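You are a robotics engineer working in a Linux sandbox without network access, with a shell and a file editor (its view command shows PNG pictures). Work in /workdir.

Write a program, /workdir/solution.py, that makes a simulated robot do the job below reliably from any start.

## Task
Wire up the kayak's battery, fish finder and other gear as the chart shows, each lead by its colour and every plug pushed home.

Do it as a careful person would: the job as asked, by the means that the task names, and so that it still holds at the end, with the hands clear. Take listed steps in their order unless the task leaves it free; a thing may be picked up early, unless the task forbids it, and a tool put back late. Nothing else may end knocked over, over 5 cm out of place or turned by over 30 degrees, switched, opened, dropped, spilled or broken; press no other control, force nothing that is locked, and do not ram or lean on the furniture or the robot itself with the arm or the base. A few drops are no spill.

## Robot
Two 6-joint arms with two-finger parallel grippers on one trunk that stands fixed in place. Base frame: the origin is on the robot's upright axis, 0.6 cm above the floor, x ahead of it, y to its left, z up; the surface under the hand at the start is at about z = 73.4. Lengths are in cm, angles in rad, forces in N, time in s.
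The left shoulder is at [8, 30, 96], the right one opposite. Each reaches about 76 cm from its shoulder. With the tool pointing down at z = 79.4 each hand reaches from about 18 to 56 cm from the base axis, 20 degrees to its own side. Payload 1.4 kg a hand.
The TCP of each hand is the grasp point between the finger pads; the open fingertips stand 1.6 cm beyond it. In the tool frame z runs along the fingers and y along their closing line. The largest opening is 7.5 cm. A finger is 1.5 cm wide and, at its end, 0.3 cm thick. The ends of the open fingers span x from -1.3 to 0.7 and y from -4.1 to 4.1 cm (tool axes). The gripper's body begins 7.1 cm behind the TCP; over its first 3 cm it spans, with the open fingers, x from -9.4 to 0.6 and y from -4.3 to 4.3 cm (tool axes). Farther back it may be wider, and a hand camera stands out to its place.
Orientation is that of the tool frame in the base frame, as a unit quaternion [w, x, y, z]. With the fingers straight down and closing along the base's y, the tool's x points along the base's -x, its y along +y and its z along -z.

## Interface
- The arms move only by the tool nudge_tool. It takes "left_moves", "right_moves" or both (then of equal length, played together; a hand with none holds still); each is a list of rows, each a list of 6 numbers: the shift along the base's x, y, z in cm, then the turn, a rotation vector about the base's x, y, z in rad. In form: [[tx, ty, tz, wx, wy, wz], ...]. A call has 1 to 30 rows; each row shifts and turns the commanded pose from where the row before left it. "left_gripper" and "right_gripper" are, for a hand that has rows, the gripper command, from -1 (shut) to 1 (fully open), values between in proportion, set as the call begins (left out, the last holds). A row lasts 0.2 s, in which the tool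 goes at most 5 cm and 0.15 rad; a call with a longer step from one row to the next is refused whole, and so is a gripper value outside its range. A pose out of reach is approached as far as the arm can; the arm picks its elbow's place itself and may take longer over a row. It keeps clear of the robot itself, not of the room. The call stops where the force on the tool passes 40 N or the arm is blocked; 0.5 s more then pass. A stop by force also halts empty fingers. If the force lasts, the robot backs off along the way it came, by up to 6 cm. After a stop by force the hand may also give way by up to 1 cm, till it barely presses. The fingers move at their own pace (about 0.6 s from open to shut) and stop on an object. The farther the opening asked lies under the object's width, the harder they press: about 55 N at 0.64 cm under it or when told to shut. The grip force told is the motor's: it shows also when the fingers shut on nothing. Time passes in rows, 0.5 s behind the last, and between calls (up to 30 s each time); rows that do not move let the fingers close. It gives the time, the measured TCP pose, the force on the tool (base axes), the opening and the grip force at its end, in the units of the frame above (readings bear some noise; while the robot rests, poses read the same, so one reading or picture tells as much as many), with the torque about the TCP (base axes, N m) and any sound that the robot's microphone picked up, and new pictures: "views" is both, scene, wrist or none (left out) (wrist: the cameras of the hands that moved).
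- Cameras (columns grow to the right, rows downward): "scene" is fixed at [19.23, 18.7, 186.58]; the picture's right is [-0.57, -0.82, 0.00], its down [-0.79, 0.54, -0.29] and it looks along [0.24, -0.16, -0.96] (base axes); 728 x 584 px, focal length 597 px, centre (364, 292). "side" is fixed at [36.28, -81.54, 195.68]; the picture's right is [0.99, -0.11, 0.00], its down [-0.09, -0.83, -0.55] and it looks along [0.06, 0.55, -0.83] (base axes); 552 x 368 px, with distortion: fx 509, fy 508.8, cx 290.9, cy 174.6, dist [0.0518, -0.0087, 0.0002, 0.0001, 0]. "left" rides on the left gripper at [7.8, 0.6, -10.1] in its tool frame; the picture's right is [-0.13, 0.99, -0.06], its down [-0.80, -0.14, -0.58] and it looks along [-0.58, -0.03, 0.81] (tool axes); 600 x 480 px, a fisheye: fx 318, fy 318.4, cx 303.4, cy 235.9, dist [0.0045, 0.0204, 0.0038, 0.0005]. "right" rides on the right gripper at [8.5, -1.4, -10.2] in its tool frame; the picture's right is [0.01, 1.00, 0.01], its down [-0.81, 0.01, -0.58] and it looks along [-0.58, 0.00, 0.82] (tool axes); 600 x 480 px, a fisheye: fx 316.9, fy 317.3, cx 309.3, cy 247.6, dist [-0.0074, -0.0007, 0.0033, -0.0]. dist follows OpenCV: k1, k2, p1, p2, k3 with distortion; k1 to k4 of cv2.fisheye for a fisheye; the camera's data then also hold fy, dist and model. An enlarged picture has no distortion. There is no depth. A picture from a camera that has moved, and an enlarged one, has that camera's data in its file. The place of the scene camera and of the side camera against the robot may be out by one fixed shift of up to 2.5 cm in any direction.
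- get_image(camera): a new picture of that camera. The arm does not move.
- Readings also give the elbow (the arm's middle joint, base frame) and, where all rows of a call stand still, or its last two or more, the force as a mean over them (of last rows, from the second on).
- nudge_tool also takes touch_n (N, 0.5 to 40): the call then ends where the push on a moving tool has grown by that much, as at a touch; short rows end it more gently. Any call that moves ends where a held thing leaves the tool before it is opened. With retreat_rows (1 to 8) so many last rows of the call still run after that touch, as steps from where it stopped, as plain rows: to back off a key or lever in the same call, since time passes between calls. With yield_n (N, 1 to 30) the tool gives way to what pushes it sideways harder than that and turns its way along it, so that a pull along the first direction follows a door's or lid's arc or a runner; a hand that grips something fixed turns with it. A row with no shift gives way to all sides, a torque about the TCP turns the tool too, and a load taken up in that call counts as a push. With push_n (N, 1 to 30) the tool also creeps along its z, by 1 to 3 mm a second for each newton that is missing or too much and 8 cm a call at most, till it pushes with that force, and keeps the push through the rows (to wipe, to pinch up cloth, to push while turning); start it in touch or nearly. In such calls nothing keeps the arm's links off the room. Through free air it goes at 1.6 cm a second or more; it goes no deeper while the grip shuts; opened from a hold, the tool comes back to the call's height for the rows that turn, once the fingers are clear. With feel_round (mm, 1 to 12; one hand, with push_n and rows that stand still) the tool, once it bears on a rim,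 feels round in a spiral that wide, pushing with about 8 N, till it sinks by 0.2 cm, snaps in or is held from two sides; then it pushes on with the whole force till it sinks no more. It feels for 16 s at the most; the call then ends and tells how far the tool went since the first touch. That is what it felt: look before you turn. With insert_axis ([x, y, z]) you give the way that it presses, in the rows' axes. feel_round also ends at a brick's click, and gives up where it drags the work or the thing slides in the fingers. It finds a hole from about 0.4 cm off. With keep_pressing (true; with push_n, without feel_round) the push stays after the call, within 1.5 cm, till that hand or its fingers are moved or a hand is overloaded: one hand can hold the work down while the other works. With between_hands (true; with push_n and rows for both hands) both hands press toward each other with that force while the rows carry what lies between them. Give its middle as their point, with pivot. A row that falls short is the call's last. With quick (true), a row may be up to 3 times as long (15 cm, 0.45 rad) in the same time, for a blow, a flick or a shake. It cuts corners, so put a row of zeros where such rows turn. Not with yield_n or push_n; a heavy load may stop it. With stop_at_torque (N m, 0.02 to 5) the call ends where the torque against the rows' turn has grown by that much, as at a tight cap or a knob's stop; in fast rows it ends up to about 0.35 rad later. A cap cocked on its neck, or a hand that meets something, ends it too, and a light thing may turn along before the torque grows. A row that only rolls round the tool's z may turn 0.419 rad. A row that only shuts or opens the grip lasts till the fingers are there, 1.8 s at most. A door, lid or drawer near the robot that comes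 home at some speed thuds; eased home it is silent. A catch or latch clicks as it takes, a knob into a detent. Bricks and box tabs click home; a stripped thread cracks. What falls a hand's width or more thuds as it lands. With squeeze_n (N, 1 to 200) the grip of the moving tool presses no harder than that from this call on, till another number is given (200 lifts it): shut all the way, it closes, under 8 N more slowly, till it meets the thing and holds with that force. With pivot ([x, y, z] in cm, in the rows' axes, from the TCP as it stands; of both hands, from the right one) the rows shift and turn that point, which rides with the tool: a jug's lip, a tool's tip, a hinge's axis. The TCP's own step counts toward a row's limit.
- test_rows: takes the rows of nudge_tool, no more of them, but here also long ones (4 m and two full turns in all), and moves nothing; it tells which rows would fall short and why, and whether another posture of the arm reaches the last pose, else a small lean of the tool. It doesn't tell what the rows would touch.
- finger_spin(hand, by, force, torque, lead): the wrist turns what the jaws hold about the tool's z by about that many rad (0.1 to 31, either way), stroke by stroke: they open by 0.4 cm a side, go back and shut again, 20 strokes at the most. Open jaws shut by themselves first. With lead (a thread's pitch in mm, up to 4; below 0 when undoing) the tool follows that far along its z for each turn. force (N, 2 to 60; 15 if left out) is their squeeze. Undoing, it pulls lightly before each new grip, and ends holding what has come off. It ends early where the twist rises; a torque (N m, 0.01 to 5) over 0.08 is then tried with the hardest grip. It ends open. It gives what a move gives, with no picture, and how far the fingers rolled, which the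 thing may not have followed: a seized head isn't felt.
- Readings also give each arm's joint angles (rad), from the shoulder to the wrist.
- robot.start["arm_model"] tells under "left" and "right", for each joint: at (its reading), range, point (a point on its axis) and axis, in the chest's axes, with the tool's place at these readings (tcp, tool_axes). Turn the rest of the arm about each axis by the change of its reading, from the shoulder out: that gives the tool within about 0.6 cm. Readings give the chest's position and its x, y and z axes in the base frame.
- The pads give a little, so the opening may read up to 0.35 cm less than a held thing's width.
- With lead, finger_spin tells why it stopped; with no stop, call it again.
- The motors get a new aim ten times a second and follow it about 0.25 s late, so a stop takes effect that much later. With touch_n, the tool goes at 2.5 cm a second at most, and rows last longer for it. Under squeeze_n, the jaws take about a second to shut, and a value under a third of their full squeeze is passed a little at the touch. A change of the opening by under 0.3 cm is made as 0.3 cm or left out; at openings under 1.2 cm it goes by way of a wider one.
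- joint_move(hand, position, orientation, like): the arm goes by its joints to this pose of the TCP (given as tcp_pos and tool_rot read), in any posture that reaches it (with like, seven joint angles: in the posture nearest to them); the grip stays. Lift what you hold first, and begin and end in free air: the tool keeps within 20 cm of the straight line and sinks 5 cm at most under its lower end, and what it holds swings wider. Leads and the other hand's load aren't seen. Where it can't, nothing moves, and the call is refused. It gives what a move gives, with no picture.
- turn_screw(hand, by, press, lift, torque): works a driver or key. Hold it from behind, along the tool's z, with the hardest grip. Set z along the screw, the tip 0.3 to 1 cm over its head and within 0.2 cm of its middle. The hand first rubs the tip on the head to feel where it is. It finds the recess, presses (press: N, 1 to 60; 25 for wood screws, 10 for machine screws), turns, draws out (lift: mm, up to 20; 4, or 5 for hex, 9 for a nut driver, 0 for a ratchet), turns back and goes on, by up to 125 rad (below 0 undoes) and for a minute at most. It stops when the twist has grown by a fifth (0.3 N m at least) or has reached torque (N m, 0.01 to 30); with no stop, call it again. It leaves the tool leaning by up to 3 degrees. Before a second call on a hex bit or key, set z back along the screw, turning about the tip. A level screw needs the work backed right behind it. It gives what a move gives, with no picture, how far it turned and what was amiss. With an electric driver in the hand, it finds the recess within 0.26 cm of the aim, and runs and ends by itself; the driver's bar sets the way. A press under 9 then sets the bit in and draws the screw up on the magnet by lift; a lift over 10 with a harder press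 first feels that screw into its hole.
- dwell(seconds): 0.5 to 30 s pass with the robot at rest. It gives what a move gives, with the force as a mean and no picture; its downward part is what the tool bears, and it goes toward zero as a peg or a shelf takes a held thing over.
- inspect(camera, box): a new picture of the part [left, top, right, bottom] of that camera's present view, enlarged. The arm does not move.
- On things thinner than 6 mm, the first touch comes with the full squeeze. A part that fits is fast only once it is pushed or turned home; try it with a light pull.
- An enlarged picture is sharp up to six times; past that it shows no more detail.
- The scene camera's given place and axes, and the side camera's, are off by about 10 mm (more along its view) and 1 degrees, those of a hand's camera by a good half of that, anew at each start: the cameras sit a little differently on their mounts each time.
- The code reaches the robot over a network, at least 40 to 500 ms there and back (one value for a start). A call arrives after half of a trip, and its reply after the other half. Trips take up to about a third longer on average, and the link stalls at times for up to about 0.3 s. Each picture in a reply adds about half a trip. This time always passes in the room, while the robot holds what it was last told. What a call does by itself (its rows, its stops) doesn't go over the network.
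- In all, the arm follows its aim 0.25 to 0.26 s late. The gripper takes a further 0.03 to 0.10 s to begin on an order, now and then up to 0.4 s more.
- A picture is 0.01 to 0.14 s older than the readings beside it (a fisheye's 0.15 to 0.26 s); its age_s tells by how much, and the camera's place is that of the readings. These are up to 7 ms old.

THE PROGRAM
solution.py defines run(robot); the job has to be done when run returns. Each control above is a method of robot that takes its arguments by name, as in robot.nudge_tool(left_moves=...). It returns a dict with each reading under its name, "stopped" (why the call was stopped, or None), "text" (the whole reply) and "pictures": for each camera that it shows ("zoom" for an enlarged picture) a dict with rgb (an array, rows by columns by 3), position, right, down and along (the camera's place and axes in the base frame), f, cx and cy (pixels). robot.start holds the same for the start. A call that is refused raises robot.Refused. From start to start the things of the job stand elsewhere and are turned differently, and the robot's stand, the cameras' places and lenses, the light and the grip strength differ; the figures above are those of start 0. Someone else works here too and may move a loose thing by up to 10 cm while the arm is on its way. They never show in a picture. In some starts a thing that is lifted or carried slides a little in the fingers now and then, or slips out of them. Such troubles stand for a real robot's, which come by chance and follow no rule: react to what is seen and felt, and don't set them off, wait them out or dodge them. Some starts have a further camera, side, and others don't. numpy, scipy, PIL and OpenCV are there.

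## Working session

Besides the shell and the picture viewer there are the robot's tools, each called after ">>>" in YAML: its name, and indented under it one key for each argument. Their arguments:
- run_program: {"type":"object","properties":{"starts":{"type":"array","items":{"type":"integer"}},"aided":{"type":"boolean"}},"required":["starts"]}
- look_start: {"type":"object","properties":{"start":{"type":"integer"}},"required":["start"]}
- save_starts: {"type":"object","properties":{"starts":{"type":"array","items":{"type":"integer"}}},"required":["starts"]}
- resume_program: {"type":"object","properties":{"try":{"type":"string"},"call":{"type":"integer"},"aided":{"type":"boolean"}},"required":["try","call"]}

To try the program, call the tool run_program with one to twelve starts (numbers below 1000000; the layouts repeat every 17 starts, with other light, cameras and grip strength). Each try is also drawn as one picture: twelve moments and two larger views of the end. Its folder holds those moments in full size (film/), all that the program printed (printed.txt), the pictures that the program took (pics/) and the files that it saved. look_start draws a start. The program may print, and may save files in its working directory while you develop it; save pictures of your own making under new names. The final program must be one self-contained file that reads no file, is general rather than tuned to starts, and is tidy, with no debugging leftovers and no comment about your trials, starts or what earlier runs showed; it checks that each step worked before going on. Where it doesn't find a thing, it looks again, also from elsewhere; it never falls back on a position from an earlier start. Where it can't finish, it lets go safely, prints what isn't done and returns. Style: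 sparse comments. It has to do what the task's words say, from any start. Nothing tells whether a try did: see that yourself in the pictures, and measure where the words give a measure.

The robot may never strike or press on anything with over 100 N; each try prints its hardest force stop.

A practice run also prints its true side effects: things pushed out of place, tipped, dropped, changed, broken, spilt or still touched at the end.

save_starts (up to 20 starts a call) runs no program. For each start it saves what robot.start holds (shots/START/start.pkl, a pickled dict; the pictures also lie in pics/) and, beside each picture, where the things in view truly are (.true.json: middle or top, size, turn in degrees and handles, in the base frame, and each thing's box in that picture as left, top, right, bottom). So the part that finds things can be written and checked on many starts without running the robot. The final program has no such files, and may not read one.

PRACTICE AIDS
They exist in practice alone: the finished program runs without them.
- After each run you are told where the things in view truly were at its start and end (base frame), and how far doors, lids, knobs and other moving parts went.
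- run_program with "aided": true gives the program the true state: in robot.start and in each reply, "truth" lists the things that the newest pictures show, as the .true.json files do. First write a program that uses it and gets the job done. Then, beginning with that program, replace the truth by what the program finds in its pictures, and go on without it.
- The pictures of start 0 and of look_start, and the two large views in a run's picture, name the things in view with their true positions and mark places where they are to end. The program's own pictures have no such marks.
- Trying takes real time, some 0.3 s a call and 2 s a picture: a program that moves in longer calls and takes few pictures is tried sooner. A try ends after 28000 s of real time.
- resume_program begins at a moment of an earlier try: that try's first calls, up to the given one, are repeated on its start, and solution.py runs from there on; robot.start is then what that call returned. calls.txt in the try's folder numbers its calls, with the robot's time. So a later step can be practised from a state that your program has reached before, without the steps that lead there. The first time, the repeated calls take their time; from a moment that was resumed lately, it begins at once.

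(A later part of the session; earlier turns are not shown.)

```bash
cd /workdir && cat src/p1_core.py src/p2_rig.py
```

```text
"""Wires the kayak's gear as its chart shows. Lengths are in cm, in the base frame."""
import itertools

import cv2
import numpy as np
from scipy import ndimage, sparse
from scipy.optimize import least_squares, linear_sum_assignment
from scipy.sparse.csgraph import connected_components
from scipy.spatial.transform import Rotation

UP = np.array([0.0, 0.0, 1.0])
JOINTS = [0, 1, 3, 4, 5, 6]
JOINT_PLAY = np.radians([0.26, 0.42, 0.48, 0.36, 0.29, 0.24])
JOINT_BACKLASH = np.radians([0.14, 0, 0, 0, 0.04, 0])
JOINT_STIFFNESS = np.array([80.0, 80, 80, 10, 10, 10])
JOINT_FLEX = np.radians([0.045, 0.045, 0.04, 0.22, 0.22, 0.22])
MOST_LAG = 0.46  # rad; an arm counts as blocked when a joint lags little more than this
CALIBRATION_SPREAD = np.r_[np.radians([1.3, 0.4, 0.3, 2.5, 1.3, 2.5]), [0.4] * 3, [0.009] * 3]


class Trouble(Exception):
    """A step did not work."""


# ---------------------------------------------------------------- geometry

def norm(v):
    return np.linalg.norm(v, axis=-1)


def unit(v):
    v = np.asarray(v, float)
    return v / (np.linalg.norm(v, axis=-1, keepdims=True) + 1e-12)


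def turn(vector):
    return cv2.Rodrigues(np.asarray(vector, float))[0]


def turn_vector(matrix):
    return Rotation.from_matrix(matrix).as_rotvec()


def skew(v):
    return np.cross(np.eye(3), v[..., None, :])


def frame(position, axes):
    pose = np.eye(4)
    pose[:3, :3], pose[:3, 3] = axes, position
    return pose


def place(pose, points):
    return np.asarray(points, float) @ pose[:3, :3].T + pose[:3, 3]


def shifted(pose, shift):
    return frame(pose[:3, 3] + shift, pose[:3, :3])


def step_between(a, b):
    return np.r_[b[:3, 3] - a[:3, 3], turn_vector(b[:3, :3] @ a[:3, :3].T)]


def stepped(pose, step):
    return frame(pose[:3, 3] + step[:3], turn(step[3:]) @ pose[:3, :3])


def heading(yaw, rise=0.0):
    yaw, rise = np.radians([yaw, rise])
    return np.array([np.cos(yaw) * np.cos(rise), np.sin(yaw) * np.cos(rise), np.sin(rise)])


def yaw_of(v):
    return np.degrees(np.arctan2(v[1], v[0]))


def rise_of(v):
    return np.degrees(np.arcsin(np.clip(unit(v)[2], -1, 1)))


def angle_between(a, b):
    return np.degrees(np.arccos(np.clip(unit(a) @ unit(b), -1, 1)))


def tool_pose(position, yaw, lean):
    """Fingers down, leant forward by lean and headed along yaw (degrees)."""
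    axes = turn(UP * np.radians(yaw)) @ turn([0, -np.radians(lean), 0]) @ np.diag([-1.0, 1, -1])
    return frame(position, axes)


def meeting_point(origins, directions, weights=1.0):
    across = np.eye(3) - directions[:, :, None] * directions[:, None]
    across = across * np.reshape(weights, (-1, 1, 1))
    return np.linalg.lstsq(across.sum(0), np.einsum('nij,nj->i', across, origins), rcond=None)[0]


def finger_points(opening):
    """Points on the outside of either finger, from its tip up, in the tool frame."""
    outline = [(0.5, 1.6, 0.3), (-0.5, 1.6, 0.3), (0.6, 0.3, 0.6), (-1.5, 0.3, 0.6), (0.6, -1.5, 1.2), (-3, -1.5, 0.9),
               (0.6, -3.5, 1.9), (-5, -3.4, 1.2), (-7.3, -4.7, 1.5), (-8.3, -5, 1.8), (-9.2, -5.3, 2), (0.6, -6, 2.7),
               (-4, -6, 2.7)]
    return np.array([[(x, way * (opening / 2 + y), z) for x, z, thick in outline for y in (0, thick)]
                     for way in (1, -1)])


def camera_pose(picture):
    axes = np.c_[picture['right'], picture['down'], picture['along']]
    return frame(picture['position'], Rotation.from_matrix(axes).as_matrix())


class View:
    """A picture with its lens and its best known pose."""

    def __init__(self, picture, arm=None):
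        self.rgb = np.ascontiguousarray(picture['rgb'], np.uint8)
        self.size = np.array(self.rgb.shape[1::-1])
        self.focal = np.array([picture['f'], picture.get('fy', picture['f'])])
        self.centre = np.array([picture['cx'], picture['cy']]) - 0.5
        self.fisheye = picture.get('model') == 'fisheye'
        self.dist = np.asarray(picture.get('dist', [0, 0]), float)[:4 if self.fisheye else 2]
        self.pose = camera_pose(picture)
        self.blurred = {}
        self.fingers = np.zeros(self.rgb.shape[:2], np.uint8)
        self.arm = arm
        if arm:
            self.joints = arm.nearest_joints(self.pose @ np.linalg.inv(arm.mount), arm.joints) - arm.slack
            self.pose = arm.camera_at(self.joints)
            for finger in place(arm.pose_at(self.joints), finger_points(arm.opening)):
                cv2.fillConvexPoly(self.fingers, cv2.convexHull(self.project(finger).clip(-9999, 9999).astype(np.int32)), 1)

    @property
    def origin(self):
        return self.pose[:3, 3]

    @property
    def grey(self):
        return cv2.cvtColor(self.rgb, cv2.COLOR_RGB2GRAY)

    def logs(self, blur):
        """The picture's logarithm, blurred by about so many pixels."""
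        level = round(3 * np.log(max(blur, 0.5)))
        if level not in self.blurred:
            self.blurred[level] = np.log(cv2.GaussianBlur(self.rgb.astype(np.float32), (0, 0), np.exp(level / 3)) + 10)
        return self.blurred[level]

    def _stretch(self, r):
        return 1 + sum(k * r ** (2 * i + 2) for i, k in enumerate(self.dist))

    def project(self, points):
        local = (np.asarray(points, float) - self.origin) @ self.pose[:3, :3]
        off = norm(local[..., :2]) + 1e-12
        r = np.arctan2(off, local[..., 2]) if self.fisheye else off / np.maximum(local[..., 2], 1e-3)
        r = r * self._stretch(np.minimum(r, 1.3))
        return local[..., :2] * (r / off)[..., None] * self.focal + self.centre

    def rays(self, pixels):
        flat = (np.asarray(pixels, float) - self.centre) / self.focal
        r = seen = norm(flat) + 1e-12
        for _ in range(10):
            r = seen / self._stretch(r)
        if self.fisheye:
            r = np.tan(np.minimum(r, 1.5))
        local = np.concatenate([flat * (r / seen)[..., None], np.ones(r.shape + (1,))], -1)
        return unit(local) @ self.pose[:3, :3].T

    def on_level(self, pixels, z):
        rays = self.rays(pixels)
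        return self.origin + rays * ((z - self.origin[2]) / np.minimum(rays[..., 2:], -1e-3))

    def shows(self, points, margin=0):
        pixels = self.project(points)
        column, row = np.moveaxis(pixels.clip(0, self.size - 1).astype(int), -1, 0)
        return np.all((pixels >= margin) & (pixels < self.size - 1 - margin), -1) & (self.fingers[row, column] == 0)

    def pixels_per_cm(self, point):
        across = unit(np.cross(point - self.origin, self.pose[:3, 2] + 1e-6))
        return norm(self.project(point + 0.1 * across) - self.project(point)) * 10

    def sample(self, points, image=None):
        pixels = self.project(points).astype(np.float32)
        return cv2.remap(self.rgb if image is None else image, pixels, None, cv2.INTER_LINEAR,
                         borderMode=cv2.BORDER_REPLICATE)


# ---------------------------------------------------------------- arms

class Arm:
    """One arm's kinematics. Joint angles are those the motors read; poses are true unless named read."""

    def __init__(self, start, name):
        model = start['arm_model'][name]
        chest = frame(start['chest position'], np.array(start['chest axes']).T)
        self.name = name
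        self.side = 1 if name == 'left' else -1
        self.home = np.array(model['at'])[JOINTS]
        self.limits = np.array(model['range'])[JOINTS].T
        self.points = place(chest, model['point'])[JOINTS]
        self.axes = unit(np.array(model['axis'])[JOINTS] @ chest[:3, :3].T)
        self.tool = chest @ frame(model['tcp'], Rotation.from_matrix(np.array(model['tool_axes']).T).as_matrix())
        self.mount = np.linalg.inv(self.tool) @ camera_pose(start['pictures'][name])
        self.errors = np.zeros(12)  # joint offsets, then the camera's shift and turn on its mount
        self.droop = np.zeros(6)  # the middle of the band in which friction holds each joint behind its aim
        self.joints = self.home
        self.read(start, [self.home])
        self.aim, self.aim_known = self.joints, True

    def read(self, reply, course):
        """Takes in a reply's readings. The course of aims that led there tells how the gears' slack lies."""
        w, x, y, z = reply[self.name + '_tool_rot']
        pose = frame(reply[self.name + '_tcp_pos'], Rotation.from_quat([x, y, z, w]).as_matrix())
        motors = self.nearest_joints(pose, np.array(reply[self.name + '_joint angles'])[JOINTS])
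        moved = motors - self.joints
        for aim in course:
            moved = np.where(np.abs(course[-1] - aim) > 2.2 * JOINT_PLAY, course[-1] - aim, moved)
        self.slack = moved.clip(-JOINT_BACKLASH, JOINT_BACKLASH)
        self.joints = motors - self.slack
        self.force = np.array(reply[self.name + '_force'])
        self.opening = reply[self.name + '_grip_width']

    def chain(self, joints):
        """The tool's pose and each joint's point and axis."""
        axes, shift, points, spins = np.eye(3), np.zeros(3), [], []
        for point, axis, angle in zip(self.points, self.axes, joints - self.home):
            points.append(axes @ point + shift)
            spins.append(axes @ axis)
            axes = axes @ turn(axis * angle)
            shift = points[-1] - axes @ point
        return frame(shift, axes) @ self.tool, np.array(points), np.array(spins)

    def jacobian(self, joints, at=None):
        pose, points, spins = self.chain(joints)
        return np.r_[np.cross(spins, (pose[:3, 3] if at is None else at) - points).T, spins.T]

    def nearest_joints(self, read_pose, joints):
        weight = np.array([0.05] * 3 + [1.0] * 3)
        for _ in range(25):
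            pose, points, spins = self.chain(joints)
            miss = step_between(pose, read_pose) * weight
            if np.abs(miss).max() < 2e-5:
                break
            slope = np.c_[np.cross(spins, pose[:3, 3] - points), spins] * weight
            change = np.linalg.solve(slope @ slope.T + 1e-4 * np.eye(6), slope @ miss)
            joints = joints + change / max(1, np.abs(change).max() / 0.5)
        return joints

    def bend(self, joints):
        """How far the links lie from the motors' readings: offsets, and sag under their weight."""
        pose, points, spins = self.chain(joints)
        centres = np.array([points[0], (points[1] + points[2]) / 2, (points[2] + points[3]) / 2,
                            points[4], points[5], points[5] + 4 * pose[:3, 2]])
        weights = np.triu(np.tile([0, 14.4, 9.6, 4.6, 3.9, 5.9], (6, 1)))
        levers = (weights @ centres - weights.sum(1)[:, None] * points) / 100
        torque = np.sum(spins * np.cross(levers, -UP), 1)
        sag = np.array([0, 0.045, 0.04, 0.25, 0, 0]) * torque
        sag[4] = 0.2 * np.tanh(torque[4] / 0.1)
        return self.errors[:6] + np.radians(sag)

    def pose_at(self, joints):
        return self.chain(joints + self.bend(joints))[0]

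    @property
    def pose(self):
        return self.pose_at(self.joints)

    @property
    def camera(self):
        """The camera's pose in the tool frame."""
        return stepped(self.mount, self.errors[6:])

    def camera_at(self, joints):
        return self.pose_at(joints) @ self.camera

    def loading(self, joints, point, direction):
        """The joints' torques per newton that a point of the tool pushes with, and the most that they can push."""
        torques = direction @ self.jacobian(joints, place(self.chain(joints)[0], point))[:3] / 100
        room = np.minimum(MOST_LAG, np.where(torques > 0, self.limits[1] - joints, joints - self.limits[0]) - 0.06)
        return torques, np.min(np.maximum(room, 0.03) * JOINT_STIFFNESS / (np.abs(torques) + 1e-6))

    def joints_for(self, pose, near=None, margin=0.03):
        """The readings at which the tool truly is at this pose, or None if it is out of reach."""
        if near is None:
            bearing = yaw_of(place(pose, [-4.4, 0, -16]) - self.points[0])
            twist = (yaw_of(pose[:3, 1]) - 90 - bearing + 180) % 360 - 180
            near = np.array([np.radians(bearing) * self.axes[0, 2], 0.3, 2.1, 0.3, np.pi / 2,
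                             np.radians(twist) * self.axes[5, 2]])
        links = self.nearest_joints(pose, near)
        if np.abs(self.chain(links)[0] - pose).max() > 0.01:
            return None
        joints = links - self.bend(links)
        return joints if np.all((joints > self.limits[0] + margin) & (joints < self.limits[1] - margin)) else None


# ---------------------------------------------------------------- self-calibration

def feature_tracks(views):
    """Features of the room seen in three views or more: (view, track, ray in the camera) per sighting."""
    sift = cv2.SIFT_create(1500, contrastThreshold=0.02)
    rays, marks = [], []
    for view in views:
        stack = np.array([v.grey for v in views if v.arm is view.arm])
        room = cv2.erode((np.percentile(stack, 85, axis=0) > 90).astype(np.uint8), np.ones((9, 9)))
        points, found = sift.detectAndCompute(view.grey, room)
        if found is None:
            points, found = [], np.zeros((0, 128), np.float32)
        pixels = np.reshape([p.pt for p in points], (-1, 2)) - 0.25
        rays.append(view.rays(pixels) @ view.pose[:3, :3])
        marks.append(np.sqrt(found / found.sum(1, keepdims=True)))
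    first = np.cumsum([0] + [len(r) for r in rays])
    links = [np.zeros((0, 2), int)]
    for a, b in itertools.combinations(range(len(views)), 2):
        if min(len(rays[a]), len(rays[b])) < 20:
            continue
        likeness = marks[a] @ marks[b].T
        i, j = np.arange(len(likeness)), likeness.argmax(1)
        keep, best = likeness.argmax(0)[j] == i, likeness[i, j]
        likeness[i, j] = 0
        keep &= 1 - best < 0.55 * (1 - likeness.max(1))
        keep &= norm(rays[a] - rays[b][j]) > (0.02 if views[a].arm is views[b].arm else 0)
        i, j = i[keep], j[keep]
        if len(i) >= 14:
            flat = [r[:, :2] / r[:, 2:] for r in (rays[a][i], rays[b][j])]
            agree = cv2.findEssentialMat(*flat, np.eye(3), cv2.RANSAC, 0.999, 0.004)[1]
            if agree is not None and agree.sum() >= 14:
                links.append(np.c_[i + first[a], j + first[b]][agree.ravel() > 0])
    links = np.concatenate(links)
    graph = sparse.coo_matrix((np.ones(len(links)), links.T), shape=(first[-1],) * 2)
    track = connected_components(graph, directed=False)[1]
    seen_in = np.repeat(np.arange(len(views)), np.diff(first))
    spread = np.bincount(np.unique(np.c_[track, seen_in], axis=0)[:, 0])
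    keep = ((spread >= 3) & (np.bincount(track) <= spread * 1.2))[track]
    return seen_in[keep], np.unique(track[keep], return_inverse=True)[1], np.concatenate(rays)[keep]


def calibrate(arms, views):
    """Bundle adjustment of both arms' joint offsets and camera mounts. Gives the agreeing sightings per arm."""
    seen_in, track, rays = feature_tracks(views)
    if len(track) < 100:
        return [0, 0]
    count, marks = len(views), track.max() + 1
    own = [slice(0, 12) if v.arm is arms[0] else slice(12, 24) for v in views]
    state = np.r_[arms[0].errors, arms[1].errors, np.zeros(6 * count)]
    prior = np.r_[CALIBRATION_SPREAD, CALIBRATION_SPREAD, np.tile([0.06] * 3 + [0.002] * 3, count)] ** -2

    def sightings():
        arms[0].errors, arms[1].errors = state[:12].copy(), state[12:24].copy()
        for view, wobble in zip(views, state[24:].reshape(-1, 6)):
            view.pose = stepped(view.arm.camera_at(view.joints), wobble)
        poses = np.array([v.pose for v in views])[seen_in]
        return poses[:, :3, 3], np.einsum('nij,nj->ni', poses[:, :3, :3], rays)

    def rough_points(origins, directions):
        lead = np.unique(track, return_index=True)[1]
        trials = origins[lead] + directions[lead] * np.geomspace(10, 500, 60)[:, None, None]
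        cost = [np.bincount(track, norm(unit(t[track] - origins) - directions)) for t in trials]
        return trials[np.argmin(cost, 0), np.arange(marks)]

    def blocks(values, index):
        return sparse.bsr_matrix((values, index, np.arange(len(index) + 1)),
                                 shape=(3 * len(index), values.shape[2] * (count if index is seen_in else marks)))

    for k in range(40):
        origins, directions = sightings()
        if k in (0, 8):
            points = rough_points(origins, directions)
        reach = norm(points[track] - origins)
        towards = unit(points[track] - origins)
        miss = towards - directions
        weight = 500 / np.hypot(1, norm(miss) / max(0.0015, 0.05 * 0.8 ** k))[:, None, None]
        slope = (np.eye(3) - towards[:, :, None] * towards[:, None]) / reach[:, None, None] * weight
        by_point = blocks(slope, track)
        by_view = blocks(np.concatenate([-slope, skew(directions) * weight], 2), seen_in)
        spread = np.c_[np.zeros((6 * count, 24)), np.eye(6 * count)]
        for i, view in enumerate(views):
            links = view.joints + view.arm.bend(view.joints)
            on_mount = np.kron(np.eye(2), view.arm.chain(links)[0][:3, :3])
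            spread[6 * i:6 * i + 6, own[i]] = np.c_[view.arm.jacobian(links, view.origin), on_mount]
        far = np.bincount(track, reach) / np.bincount(track)
        inverse = (by_point.T @ by_point + sparse.diags(np.repeat(10 / far ** 2, 3))).tobsr((3, 3))
        inverse.data = np.linalg.inv(inverse.data)
        mixed, residual = by_view.T @ by_point, (miss * weight[:, 0]).ravel()
        reduced = (by_view.T @ by_view - mixed @ inverse @ mixed.T).toarray()
        pull = by_view.T @ residual - mixed @ (inverse @ (by_point.T @ residual))
        change = -np.linalg.solve(spread.T @ reduced @ spread + np.diag(prior), spread.T @ pull + prior * state)
        moves = -(inverse @ (by_point.T @ residual + mixed.T @ (spread @ change))).reshape(-1, 3)
        points = points + moves / np.maximum(1, norm(moves) / (0.3 * far))[:, None]
        state += change
    sightings()
    agreeing = np.bincount(seen_in[norm(miss) < 0.004], minlength=count)
    return [sum(n for n, v in zip(agreeing, views) if v.arm is arm) for arm in arms]


# ---------------------------------------------------------------- moving and looking

def straight_path(arm, joints, goal, pace=3.0):
    """Joint angles along the straight line to a pose, or None if the arm cannot follow it."""
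    start = arm.pose_at(joints)
    step = step_between(start, goal)
    count = max(1, int(np.ceil(max(norm(step[:3]) / pace, norm(step[3:]) / 0.12))))
    path = []
    for k in range(1, count + 1):
        following = arm.joints_for(stepped(start, step * k / count), joints, margin=0.01)
        if following is None or np.abs(following - joints).max() > 0.45:
            return None
        joints = following
        path.append(joints)
    return path


def joint_path(arm, joints, goal):
    step = step_between(arm.chain(joints)[0], arm.chain(goal)[0])
    count = max(1, int(np.ceil(max(np.abs(goal - joints).max() / 0.1, norm(step[:3]) / 2.5))))
    return list(np.linspace(joints, goal, count + 1)[1:])


class Rig:
    """The robot's controls, in calibrated terms."""

    def __init__(self, robot):
        self.robot = robot
        self.arms = [Arm(robot.start, 'left'), Arm(robot.start, 'right')]
        self.sounds = ''

    def other(self, arm):
        return self.arms[arm is self.arms[0]]

    def follow(self, paths, opening=None, **options):
        """Plays {arm: joint path}. Gives the last reply; its 'stopped' tells if a path was cut short."""
        courses = {arm: [arm.aim] for arm in paths}
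        for arm, course in courses.items():
            for joints in paths[arm]:
                step = step_between(arm.chain(course[-1])[0], arm.chain(joints)[0])
                course += list(np.linspace(course[-1], joints, int(max(norm(step[:3]) / 4.2, norm(step[3:]) / 0.14)) + 2)[1:])
            if opening is not None:
                options[arm.name + '_gripper'] = float(np.clip(opening / 3.75 - 1, -1, 1))
        length = max(len(course) for course in courses.values())
        for course in courses.values():
            course += course[-1:] * (length - len(course))
        for first in range(0, length - 1, 30):
            parts = {arm: course[first:first + 31] for arm, course in courses.items()}
            for arm, part in parts.items():
                poses = [arm.chain(joints)[0] for joints in part]
                options[arm.name + '_moves'] = [step_between(a, b).tolist() for a, b in zip(poses, poses[1:])]
            reply = dict(self.robot.nudge_tool(**options))
            self.sounds += reply['text'].partition('heard:')[2].partition('\n')[0]
            if 'short' in reply['text'] and not reply['stopped']:
                reply['stopped'] = 'it fell short'
            for arm, part in parts.items():
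                arm.read(reply, part)
                arm.aim = arm.joints + arm.droop if reply['stopped'] else part[-1]
                arm.aim_known &= not reply['stopped']
            if reply['stopped']:
                break
        return reply

    def glide(self, paths, **options):
        """Follows {arm: joint path}, easing out, with each joint's aim ahead by what its friction takes."""
        courses, endings = {}, {}
        for arm, path in paths.items():
            before = path[-2] if len(path) > 1 else arm.joints
            path = [arm.joints] + path[:-1] + [before + (path[-1] - before) * part for part in (0.5, 0.8, 0.95, 1)]
            ways = np.tanh(np.diff(path, axis=0) / 0.001)
            ways[-4:] = np.tanh((path[-1] - before) / 0.001)
            courses[arm], endings[arm] = path[1:] + arm.droop + JOINT_PLAY * ways, (before, ways[-1])
        reply = self.follow(courses, **options)
        if reply['stopped']:
            raise Trouble('an arm was stopped: ' + reply['stopped'])
        for arm, (before, way) in endings.items():
            if not arm.aim_known:
                arm.aim, arm.aim_known = arm.joints + arm.droop + JOINT_PLAY * way, True
            lag, moved = arm.aim - arm.joints, arm.joints - before
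            arm.droop = np.where(moved * way > 0.001, lag - JOINT_PLAY * np.sign(moved),
                                 arm.droop.clip(lag - JOINT_PLAY, lag + JOINT_PLAY)).clip(-0.03, 0.03)
        return reply

    def line(self, arm, goal, pace=3.0, **options):
        path = straight_path(arm, arm.joints, goal, pace)
        if path is None:
            raise Trouble('a pose is out of reach')
        return self.glide({arm: path}, **options)

    def heard(self, sound):
        """Whether a sound was heard since this was last asked."""
        sounds, self.sounds = self.sounds, ''
        return sound in sounds

    def grip(self, arm, opening):
        return self.follow({arm: [arm.aim] * 3}, opening)

    def look(self, arm):
        return View(self.robot.get_image(camera=arm.name)['pictures'][arm.name], arm)

    def lens(self, arm):
        """A hand's camera as it stands now, without a new picture."""
        view = View(self.robot.start['pictures'][arm.name])
        view.pose = arm.camera_at(arm.joints)
        return view

    def zoom(self, arm, point, radius):
        """An enlarged picture round a point."""
        lens = self.lens(arm)
        half = np.clip(radius * lens.pixels_per_cm(point), 45, lens.size[1] / 2)
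        middle = np.clip(lens.project(point), half, lens.size - half)
        box = [int(round(v)) for v in np.r_[middle - half, middle + half]]
        return View(self.robot.inspect(camera=arm.name, box=box)['pictures']['zoom'], arm)
```

```bash
cd /workdir && cat src/p4_plugs.py src/p5_board.py
```

```text
# ---------------------------------------------------------------- plugs

PLUG_FACE, PLUG_TIP, PLUG_TAIL = 1.35, 2.23, -2.28  # from the middle of its coloured body
PIN = PLUG_TIP - PLUG_FACE
COLOURS = ['red', 'white', 'blue', 'green', 'yellow']
TRACE_STEP = 0.75


class Plug:
    """A plug: the middle of its body, and its axis towards the pin."""
    radius = 0.75

    def __init__(self, colour, centre, axis, scale, score=0.0):
        self.colour, self.centre, self.axis, self.scale, self.score = colour, centre, unit(axis), scale, score

    def at(self, along):
        return self.centre + np.multiply.outer(along, self.axis) * self.scale

    def moved(self, pose):
        return type(self)(self.colour, place(pose, self.centre), pose[:3, :3] @ self.axis, self.scale, self.score)


class Stretch(Plug):
    """A short stretch of a lead's cable, which can be taken like a plug."""
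    radius = 0.24


def tint(logs, colour):
    r, g, b = np.moveaxis(logs, -1, 0)
    if colour == 'red':
        return r - np.maximum(g, b) - 0.3 * np.maximum(g - b, 0)
    if colour == 'yellow':
        return np.minimum(r, g) - b - np.maximum(g - r, 0)
    if colour == 'green':
        return 1.5 * (g - np.maximum(r, b))
    if colour == 'blue':
        return 1.5 * (b - np.maximum(r, g))
    return 1.5 * logs.min(-1) - 0.7 * logs.max(-1) - 3.6


def plug_edges(facing):
    """Edge samples of a plug whose axis has this cosine to the line of sight.

    Columns: along the axis, sideways, bulge; the outward normal, sideways and ahead; 1 on the boot, 0 on the body.
    """
    def arc(along, radius, bulge, outward, boot, count):
        t = (np.arange(count) + 0.5) * np.pi / count
        normal = unit(np.c_[abs(facing) * np.cos(t) * bulge, np.sin(t)]) * outward
        return np.c_[np.full(count, along), radius * np.cos(t), radius * np.sin(t) * bulge, normal, np.full(count, boot)]

    def flanks(ends, radii, boot, count):
        return [[along, radius * way, 0, way, 0, boot] for way in (1, -1)
                for along, radius in np.linspace([ends[0], radii[0]], [ends[1], radii[1]], count)]

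    end_on = abs(facing) > 0.88
    behind = 1 if facing > 0 else -1
    edges = [flanks((-0.85, 1.15), (0.75, 0.75), 0, 3 if end_on else 7),
             arc(*((1.25, 0.75) if abs(facing) > 0.7 else (1.35, 0.65)), 1, 1, 0, 12 if end_on else 8),
             arc(*((-0.95, 0.75) if end_on else (-1.35, 0.56)), -1, -1, 0, 8 if end_on else 4),
             flanks((-2.15, -1.6), (0.32, 0.4), 1, 2 if end_on else 3),
             arc(-1.35, 0.43, behind, 1, 1, 10 if end_on else 5),
             arc(-2.28, 0.24, behind, -1, 1, 6 if end_on else 3)]
    return np.concatenate(edges)


def plug_scores(view, plug, centres, axes, reach):
    """How well each trial pose's edges show in a view, 0 to 1, comparing the picture reach cm to either side."""
    edges = plug_edges(np.mean(axes @ unit(plug.centre - view.origin)))
    sight = unit(centres - view.origin)[:, None]
    axes = axes[:, None]
    side = unit(np.cross(axes, sight))
    ahead = np.cross(sight, side)
    bulge = np.cross(axes, side) * np.sign(np.sum(axes * sight, -1, keepdims=True))
    points = centres[:, None] + (edges[:, :1] * axes + edges[:, 1:2] * side + edges[:, 2:3] * bulge) * plug.scale
    outward = (edges[:, 3:4] * side + edges[:, 4:5] * ahead) * reach
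    logs = view.logs(reach * view.pixels_per_cm(plug.centre) * 0.7)
    inner, outer = view.sample(points - outward, logs), view.sample(points + outward, logs)
    boot = edges[:, 5] > 0
    rise = np.where(boot, outer.max(-1) - inner.max(-1), tint(inner, plug.colour) - tint(outer, plug.colour))
    marks = 0.75 * np.tanh(rise / np.where(boot, 0.5, 0.3)) + 0.25 * np.tanh(norm(inner - outer) / 0.4)
    body, tail = marks[:, ~boot].mean(1), marks[:, boot].mean(1)
    return 0.45 * body + 0.25 * tail + 0.3 * np.minimum(body, tail)


def fit_plug(views, plug, up, spread, reaches):
    """The best pose near a guess. Spread: cm along, beside and above it, then its swing and tilt in rad."""
    side = unit(np.cross(up, plug.axis))
    basis = np.array([plug.axis, side, np.cross(plug.axis, side)])
    noise = np.random.default_rng(0)
    best, shape = np.zeros(5), np.eye(5)
    for reach in np.repeat(reaches, 3):
        trials = best + noise.standard_normal((400, 5)) @ np.linalg.cholesky(shape).T
        trials[0] = best
        changes = trials * spread
        centres, axes = plug.centre + changes[:, :3] @ basis, unit(plug.axis + changes[:, 3:] @ basis[1:])
        scores = np.array([plug_scores(view, plug, centres, axes, reach) for view in views])
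        order = np.argsort(0.004 * np.sum(trials ** 2, 1) - scores.sum(0))
        best, shape = trials[order[0]], 1.5 * np.cov(trials[order[:30]].T) + 1e-4 * np.eye(5)
    return Plug(plug.colour, centres[order[0]], axes[order[0]], plug.scale, scores[:, order[0]].min())


def fit_held(views, held):
    """A plug between the fingers, in the tool frame, from its collar and its nose as they show from behind."""
    side = np.array([0, 1.0, 0])
    top = np.cross(held.axis, side)
    rises, asides = np.linspace(-0.8, 0.8, 81), np.linspace(-0.24, 0.24, 25)
    shifts = rises[:, None, None] * top + (asides[:, None] - held.centre[1]) * side
    rear = front = 0
    for view in views:
        tool = view.arm.pose_at(view.joints)
        logs = view.logs(0.015 * view.pixels_per_cm(place(tool, held.centre)))

        def rim(along, radius, angles):
            spokes = (np.outer(np.sin(angles), side) + np.outer(np.cos(angles), top)) * held.scale
            return [view.sample(place(tool, held.at(along) + shifts.reshape(-1, 1, 3) + spokes * (radius + d)),
                                logs).reshape(*shifts.shape[:2], -1, 3) for d in (-0.04, 0.04)]

        boot, collar = rim(-1.35, 0.43, np.linspace(-1.7, 1.7, 28))
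        edge, shoulder = rim(-1.35, 0.56, np.linspace(-1.7, 1.7, 28))
        nose, beyond = rim(1.25, 0.75, np.linspace(-0.55, 0.55, 16) - 0.15 * view.arm.camera[1, 3])
        rear += np.mean(np.tanh((collar.max(-1) - boot.max(-1)) / 0.4) + 0.6 * np.tanh(norm(edge - shoulder) / 0.4)
                        - np.tanh(norm(edge - collar) / 0.3), -1) / len(views)
        front += np.mean(0.6 * np.tanh(norm(nose - beyond) / 0.5)
                         + 0.5 * np.tanh((tint(nose, held.colour) - tint(beyond, held.colour)) / 0.25), -1) / len(views)
    unlikely = (0.7 * rises[:, None] ** 2 + 1.3 * (rises[:, None] - rises) ** 2)[..., None] + 3 * asides ** 2
    i, j, k = np.unravel_index(np.argmax(rear[:, None] + front - unlikely), unlikely.shape)
    tail, nose = held.at(-PLUG_FACE) + shifts[i, k], held.at(PLUG_FACE) + shifts[j, k]
    return Plug(held.colour, (tail + nose) / 2, nose - tail, held.scale, rear[i, k])


def body_colour(view, plug):
    """The colour that a view shows on a plug's body, or None if its boot is not dark."""
    side = unit(np.cross(plug.axis, plug.centre - view.origin))
    spots = plug.at(np.linspace(-0.5, 1.1, 7))[:, None] + np.linspace(-0.4, 0.4, 5)[:, None] * side
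    body = np.median(view.sample(spots, view.logs(0.6)), (0, 1))
    boot = view.sample(plug.at(np.linspace(-2.2, -1.4, 7))[None], view.logs(0.6)).max(-1).min()
    if body.max() - boot < 0.15:
        return None
    strengths = {colour: tint(body, colour) for colour in ('red', 'green', 'blue')}
    strengths.update(yellow=tint(body, 'yellow') - 0.15, white=0.25)
    return max(strengths, key=strengths.get)


def level_grid(centre, half, cell):
    """Points on a level, as a picture from above."""
    xs, ys = (np.arange(-h, h, cell) for h in half)
    return centre + np.stack(np.broadcast_arrays(xs[:, None], ys, 0.0), -1)


def spot_plugs(view, colour, grid, free, scale):
    """Plugs of a colour that lie on the free part of a level grid, best first."""
    cell = grid[0, 1, 1] - grid[0, 0, 1]
    strength = tint(view.sample(grid, view.logs(cell * view.pixels_per_cm(grid.mean((0, 1))) / 2)), colour)

    def opened(width):
        return cv2.morphologyEx(strength, cv2.MORPH_OPEN,
                                cv2.getStructuringElement(cv2.MORPH_ELLIPSE, (int(width / cell) | 1,) * 2))

    blobs = cv2.GaussianBlur(opened(0.9) - opened(3.2), (0, 0), 0.45 / cell)
    peaks = (blobs == cv2.dilate(blobs, np.ones((int(1.5 / cell),) * 2))) & (blobs > 0.06) & free & view.shows(grid, 6)
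    headings = np.array([heading(yaw) for yaw in range(0, 360, 10)])
    found = []
    for centre in grid[peaks][np.argsort(-blobs[peaks])[:16]]:
        axes = np.tile(headings, (3, 1))
        centres = centre + axes * np.repeat([-0.3, 0, 0.3], len(headings))[:, None]
        scores = plug_scores(view, Plug(colour, centre, UP, scale), centres, axes, 0.25)
        if scores.max() > 0.27:
            guess = Plug(colour, centres[scores.argmax()], axes[scores.argmax()], scale)
            plug = fit_plug([view], guess, UP, [0.3, 0.3, 0.05, 0.2, 0.05], [0.2])
            if plug.score > 0.48 and body_colour(view, plug) == colour:
                found.append(plug)
    return sorted(found, key=lambda plug: -plug.score)


class Clutter:
    """Where views show leads on a level grid."""

    def __init__(self, views, grid):
        self.grid, self.cell = grid, grid[0, 1, 1] - grid[0, 0, 1]
        self.strength = {colour: np.zeros(grid.shape[:2], np.float32) for colour in COLOURS}
        self.distances = {}
        ranges = np.array([norm(grid - view.origin) + 999 * ~view.shows(grid) for view in views])
        for view, near in zip(views, ranges < np.minimum(ranges.min(0) + 12, 999)):
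            logs = view.sample(grid, view.logs(0.06 * view.pixels_per_cm(grid.mean((0, 1)))))
            bench = cv2.medianBlur((logs * 45).astype(np.uint8), int(5 / self.cell) | 1) / 45
            for colour, strength in self.strength.items():
                usual = tint(bench, colour).clip(-9 if colour == 'white' else 0)
                np.maximum(strength, (tint(logs, colour) - usual) * near, out=strength)
        self.strength['white'] -= (np.max([self.strength[c] for c in COLOURS if c != 'white'], 0) - 0.2).clip(0)

    def at(self, image, points):
        cells = (points - self.grid[0, 0])[..., :2] / self.cell
        return ndimage.map_coordinates(image, np.moveaxis(cells, -1, 0), order=1)

    def mask(self, colours):
        strengths = np.array([self.strength[colour] for colour in COLOURS])
        mask = (strengths.max(0) > 0.24) & np.isin(COLOURS, colours)[strengths.argmax(0)]
        _, labels, stats, _ = cv2.connectedComponentsWithStats(mask.astype(np.uint8))
        return mask & (stats[labels, cv2.CC_STAT_AREA] * self.cell ** 2 > 0.9)

    def room(self, points, colour):
        """Each point's distance from the leads of the other colours."""
        if colour not in self.distances:
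            free = ~self.mask([other for other in COLOURS if other != colour])
            self.distances[colour] = cv2.distanceTransform(free.astype(np.uint8), cv2.DIST_L2, 5).clip(0, 999) * self.cell
        return self.at(self.distances[colour], points)

    def cable_marks(self, colour, points, ahead):
        left, middle, right = (self.at(self.strength[colour], points + np.cross(UP, ahead) * aside)
                               for aside in (0.55, 0, -0.55))
        ridge = middle - 0.7 * np.maximum(left, right) - 0.3 * np.minimum(left, right)
        return np.tanh(ridge / 0.22).clip(0) + 0.2 * middle.clip(0, 1)

    def fit_stretch(self, stretch):
        """The stretch of cable that lies nearest a guess."""
        aside, swing = (values.reshape(-1, 1) for values in np.mgrid[-1.8:1.8:73j, -0.5:0.5:11j])
        side = np.cross(UP, stretch.axis)
        centres, axes = stretch.centre + aside * side, unit(stretch.axis + swing * side)
        scores = np.mean([self.cable_marks(stretch.colour, centres + axes * along + side * off, axes)
                          for along in np.linspace(-1, 1, 7) for off in (-0.15, 0.15)], 0)
        best = np.argmax(scores - 0.04 * aside[:, 0] ** 2)
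        return Stretch(stretch.colour, centres[best], axes[best], stretch.scale, scores[best])

    def trace(self, colour, start, direction):
        """The course of a cable from a point on, in steps of TRACE_STEP."""
        points = start + np.outer(np.linspace(-0.4, 0.4, 5), unit(np.cross(UP, direction)))
        paths, angles = points[:, None], np.full(5, np.radians(yaw_of(direction)))
        scores, peaks, best, course = np.zeros(5), np.zeros(5), 0, paths[2]
        bends = np.array([-0.5, -0.28, -0.12, 0, 0.12, 0.28, 0.5])
        while len(paths) and paths.shape[1] < 110:
            angles = (angles[:, None] + bends).ravel()
            parents = np.repeat(np.arange(len(paths)), len(bends))
            ahead = np.c_[np.cos(angles), np.sin(angles), 0 * angles]
            points = paths[parents, -1] + ahead * TRACE_STEP
            scores = (scores[:, None] - bends ** 2).ravel() + self.cable_marks(colour, points, ahead) - 0.55
            peaks = np.maximum(peaks[parents], scores)
            order = np.argsort(-scores)[:500]
            cells = np.round(np.c_[points[:, :2], angles][order] / 0.2)
            order = order[np.sort(np.unique(cells, axis=0, return_index=True)[1])][:120]
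            order = order[scores[order] > np.maximum(peaks[order], best - 2) - 3.8]
            paths = np.concatenate([paths[parents[order]], points[order, None]], 1)
            angles, scores, peaks = angles[order], scores[order], peaks[order]
            if len(scores) and scores[0] > best:
                best, course = scores[0], paths[0]
        return course

# ---------------------------------------------------------------- the gear and the room round it

PORT_HEIGHT, PORT_PITCH = 4.0, 4.71

# Each device, left to right, with its ports and its bulk. A box is given from the middle of the ports:
# half its width, its front and back, its bottom and top over the bench.
DEVICES = {
    'transducer': (['SONAR'], [(2.1, 0, 4.5, 0, 6.6), (3.5, 0, 4.5, 0, 0.6), (1.5, 1.3, 13, 0, 10.5)]),
    'fish finder': (['SONAR', 'POWER'], [(5.8, 0, 6, 0, 6.6), (7.2, 0, 6, 0, 0.6), (6.2, 0.6, 7, 6, 15.5)]),
    'battery': (['FINDER', 'LIGHT', 'PUMP', 'SOLAR'],
                [(10.8, 0, 13, 0, 12), (11.1, -0.35, 13.4, 12, 14), (6, 5, 8, 14, 17.6)]),
    'solar panel': (['SOLAR'],
                    [(2.1, 0, 4.5, 0, 6.6), (3.5, 0, 4.5, 0, 0.6), (4.8, 0, 4, 6.6, 11), (4.8, 2, 10, 11, 19)]),
    'livewell pump': (['PUMP'], [(2.5, 0, 7.5, 0, 11), (3.9, 0, 5, 0, 0.6), (2, 0.6, 4.5, 11, 14.5)]),
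    'stern light': (['LIGHT'], [(2.1, 0, 4.5, 0, 6.6), (3.5, 0, 4.5, 0, 0.6), (1.7, 0.5, 4, 6, 28)]),
}


class Port:
    def __init__(self, device, word, centre, inward):
        self.device, self.word, self.centre, self.inward = device, word, centre, inward
        self.colour = None  # of the plug that is in it
        self.home = False
        self.misses = 0

    def __str__(self):
        return f'{self.device} {self.word}'


def inward_of(centres):
    along = np.linalg.svd((centres - centres.mean(0)) * [1, 1, 0])[2][0]
    return np.cross(along * np.sign(along[1]), UP)


def across_and_into(ports, points):
    offsets = points - np.mean([port.centre for port in ports], 0)
    x, y, _ = ports[0].inward
    return np.abs(offsets @ [y, -x, 0]), offsets @ [x, y, 0]


def port_row(rings):
    """The ten ports from left to right: the battery's four, evenly spaced, between six on one line."""
    rings = np.reshape(sorted(rings, key=lambda ring: -ring[1]), (-1, 3))
    if len(rings) >= 10:
        rings = rings[np.abs(rings[:, 2] - np.median(rings[:, 2])) < 1]
    for row in map(np.array, itertools.combinations(rings[:16], 10)):
        fixed, steps = row[[0, 1, 2, 7, 8, 9]], np.diff(row[3:7], axis=0)
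        if (np.ptp(fixed @ inward_of(fixed)) < 1.2 and norm(steps - steps.mean(0)).max() < 0.6
                and abs(norm(steps).mean() / PORT_PITCH - 1) < 0.2 and norm(np.diff(row, axis=0)).min() > 3):
            return row
    return None


class Board:
    """The devices on the bench."""

    def __init__(self, row):
        fixed = row[[0, 1, 2, 7, 8, 9]]
        self.middle, self.inward = fixed.mean(0), inward_of(fixed)
        self.scale = norm(row[3] - row[6]) / 3 / PORT_PITCH
        self.level = np.polyfit(row[:, 1], row[:, 2] - PORT_HEIGHT * self.scale, 1)
        names = [(device, word) for device, (words, _) in DEVICES.items() for word in words]
        self.ports = {name: Port(*name, centre, inward_of(row[3:7]) if name[0] == 'battery' else self.inward)
                      for name, centre in zip(names, row)}

    def ports_of(self, device):
        return [port for port in self.ports.values() if port.device == device]

    def height(self, points):
        return points[..., 2] - np.polyval(self.level, points[..., 1])

    def at_height(self, point, height):
        return point + UP * (height - self.height(point))

    def front(self, points):
        """How far points lie in front of the fixed devices."""
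        return (self.middle - points) @ self.inward

    def beyond(self, points):
        """How far points lie outside the safe part of the bench."""
        last = self.ports['stern light', 'LIGHT'].centre
        return np.maximum(self.front(points) - 19, (points - last) @ np.cross(self.inward, UP) - 12).clip(0)

    def behind(self, points):
        """Whether points on the bench lie under a device, or where one may hide them."""
        hidden = False
        for device, (_, boxes) in DEVICES.items():
            aside, depth = across_and_into(self.ports_of(device), points)
            hidden |= (depth > -0.3) & (aside < boxes[1][0] * self.scale + 0.3 + 0.4 * depth)
        return hidden

    def grid(self, height):
        return level_grid(self.at_height(self.middle * [1, 0, 1] - [9, 0, 0], height), (27, 68), 0.125)

    def seated_plug(self, port, colour, gap=0.0):
        return Plug(colour, port.centre - port.inward * (PLUG_FACE * self.scale + gap), port.inward, self.scale)

    def clearance(self, points):
        """Each point's distance from the devices and from the plugs in them."""
        bulks = [(self.ports_of(device), boxes) for device, (_, boxes) in DEVICES.items()]
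        bulks += [([port], [(0.75, -4.5, 0, 3.2, 4.8)]) for port in self.ports.values() if port.colour]
        nearest, heights = np.inf, self.height(points)
        for ports, boxes in bulks:
            aside, depth = across_and_into(ports, points)
            for half, front, back, bottom, top in np.array(boxes) * self.scale:
                beyond = np.array([aside - half, np.maximum(front - depth, depth - back),
                                   np.maximum(bottom - heights, heights - top)])
                nearest = np.minimum(nearest, np.sqrt(np.sum(beyond.clip(0) ** 2, 0)) + beyond.max(0).clip(None, 0))
        return nearest

    def follow_battery(self, views):
        """Finds the battery's ports anew if it has been moved, and tells whether it has."""
        ports = self.ports_of('battery')
        centres = np.array([port.centre for port in ports])
        middle, cell = centres.mean(0), 0.2
        grid = level_grid(middle, (18, 22), cell)
        marks = np.max([ring_marks(view, grid, ports[0].inward, RING_RADIUS * self.scale) for view in views], 0)
        shifts = level_grid(np.zeros(3), (13, 13), cell)
        turns = [turn(UP * angle) for angle in np.linspace(-0.6, 0.6, 61)]
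        scores = np.zeros((len(turns),) + shifts.shape[:2])
        for score, turned in zip(scores, turns):
            for centre in middle + (centres - middle) @ turned.T:
                cells = (centre + shifts - grid[0, 0])[..., 1::-1] / cell
                score += cv2.remap(marks, cells.astype(np.float32), None, cv2.INTER_LINEAR) / 4
        if scores.max() < max(0.3, 1.12 * scores[27:34, norm(shifts) < 0.9].max()):
            return False
        k, i, j = np.unravel_index(scores.argmax(), scores.shape)
        for port in ports:
            port.centre, port.inward = middle + shifts[i, j] + turns[k] @ (port.centre - middle), turns[k] @ port.inward
        return True


class End:
    """A lead's loose end: its plug (of score 0 if it is only guessed) and the cable's course from there."""

    def __init__(self, plug, cable):
        self.plug, self.cable, self.colour = plug, cable, plug.colour

    def stretch(self, k):
        return Stretch(self.colour, self.cable[k], self.cable[k - 2] - self.cable[k + 2], self.plug.scale)


class Scene:
    """What views from above show of the leads."""

    def __init__(self, board, views):
        self.board, self.views = board, views
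        self.clutter = Clutter(views, board.grid(0.3))
        self.free = ~board.behind(self.clutter.grid) & (board.front(self.clutter.grid) > -14)
        self.clutter.strength['white'] *= self.free

    def loose_ends(self, colour):
        board, clutter, grid = self.board, self.clutter, self.board.grid(0.7 * self.board.scale)
        seated = [board.seated_plug(port, colour) for port in board.ports.values() if port.colour == colour]
        plugs = [plug for view in self.views for plug in spot_plugs(view, colour, grid, self.free, board.scale)
                 if all(norm(np.cross(other.at(-0.5) - view.origin, unit(plug.centre - view.origin))) > 2
                        for other in seated)]
        ends = []
        for plug in sorted(plugs, key=lambda plug: -plug.score):
            if len(ends + seated) < 2 and all(norm(plug.centre - end.plug.centre) > 4.5 for end in ends):
                cable = clutter.trace(colour, plug.at(PLUG_TAIL) - UP * 0.45, -plug.axis)
                if len(cable) > 14 and (plug.score > 0.65 or len(clutter.trace(colour, plug.at(1), plug.axis)) < 9):
                    ends.append(End(plug, cable))
        if len(ends + seated) == 1:
            cable = ends[0].cable if ends else self.cable_from(seated[0])
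            if len(cable) > 20:
                ends.append(End(Plug(colour, cable[-2] + UP * 0.45, cable[-2] - cable[-7], board.scale), cable[-5::-1]))
        return ends

    def cable_from(self, plug):
        level = self.clutter.grid[0, 0, 2]
        return max((self.clutter.trace(plug.colour, view.on_level(view.project(plug.at(along)), level), -plug.axis)
                    for view in self.views for along in (-2.5, -4)), key=len)

    def shows_seated(self, port, colour):
        """Whether a plug is seen in a port; None if no view shows the place."""
        plug = self.board.seated_plug(port, colour)
        views = [view for view in self.views if view.shows(plug.at(np.linspace(-2, 1.3, 5)), 5).all()
                 and abs(view.origin[1] - plug.centre[1]) < 32]
        scores = [fit_plug([view], plug, UP, [0.3, 0.3, 0.05, 0.03, 0.03], [0.2]).score for view in views]
        return bool(max(scores) > (0.52 if colour == 'white' else 0.29)) if scores else None


# ---------------------------------------------------------------- the room that an arm needs

OPENING = 2.3
FINGERTIPS = finger_points(OPENING)[:, :4].reshape(-1, 3)


def hand_points(opening):
    """Points on the outside of the fingers and of the gripper's body, in the tool frame."""
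    fingers = finger_points(opening)
    backs = np.linspace(fingers[:, 16], fingers[:, 20], 9)
    body = itertools.product(np.linspace(-9.4, 0.6, 5), np.linspace(-4.3, 4.3, 5), (-7.1, -9))
    motor = [(-4.4 + 3 * np.cos(t), 3 * np.sin(t), z) for t in np.arange(8) * np.pi / 4 for z in (-12, -15, -18, -21)]
    return np.array([*fingers.reshape(-1, 3), *backs.reshape(-1, 3), *body, *motor])


HAND = hand_points(OPENING)


def arm_clearance(board, arm, joints, held=None):
    """The least room between an arm or what it holds and the gear, the bench or the robot's shoulders."""
    pose, pivots, _ = arm.chain(joints + arm.bend(joints))
    wrist = place(pose, [-4.4, 0, -16.6])
    camera = place(pose, np.linspace(arm.camera[:3, 3], [0, 0, -14], 4)[:3])
    parts = [(place(pose, HAND), 0), (camera, 1.3),
             (wrist + np.outer([0, 4, 7], unit(pivots[4] - wrist)), 3.6),
             (np.linspace(pivots[3], pivots[2], 9), 4.8)]
    if held:
        parts.append((held.moved(pose).at(np.array([-1.5, 0, 1.5])), held.radius))
    points = np.concatenate([part for part, _ in parts])
    radii = np.concatenate([np.full(len(part), radius) for part, radius in parts])
    shoulders = np.max([points[:, 0] - 14, points[:, 2] - 92, 82 - points[:, 2], np.abs(points[:, 1]) - 42], 0)
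    return min(np.min(np.minimum(board.clearance(points), shoulders) - radii), board.height(camera[0]) - 1.5)
```

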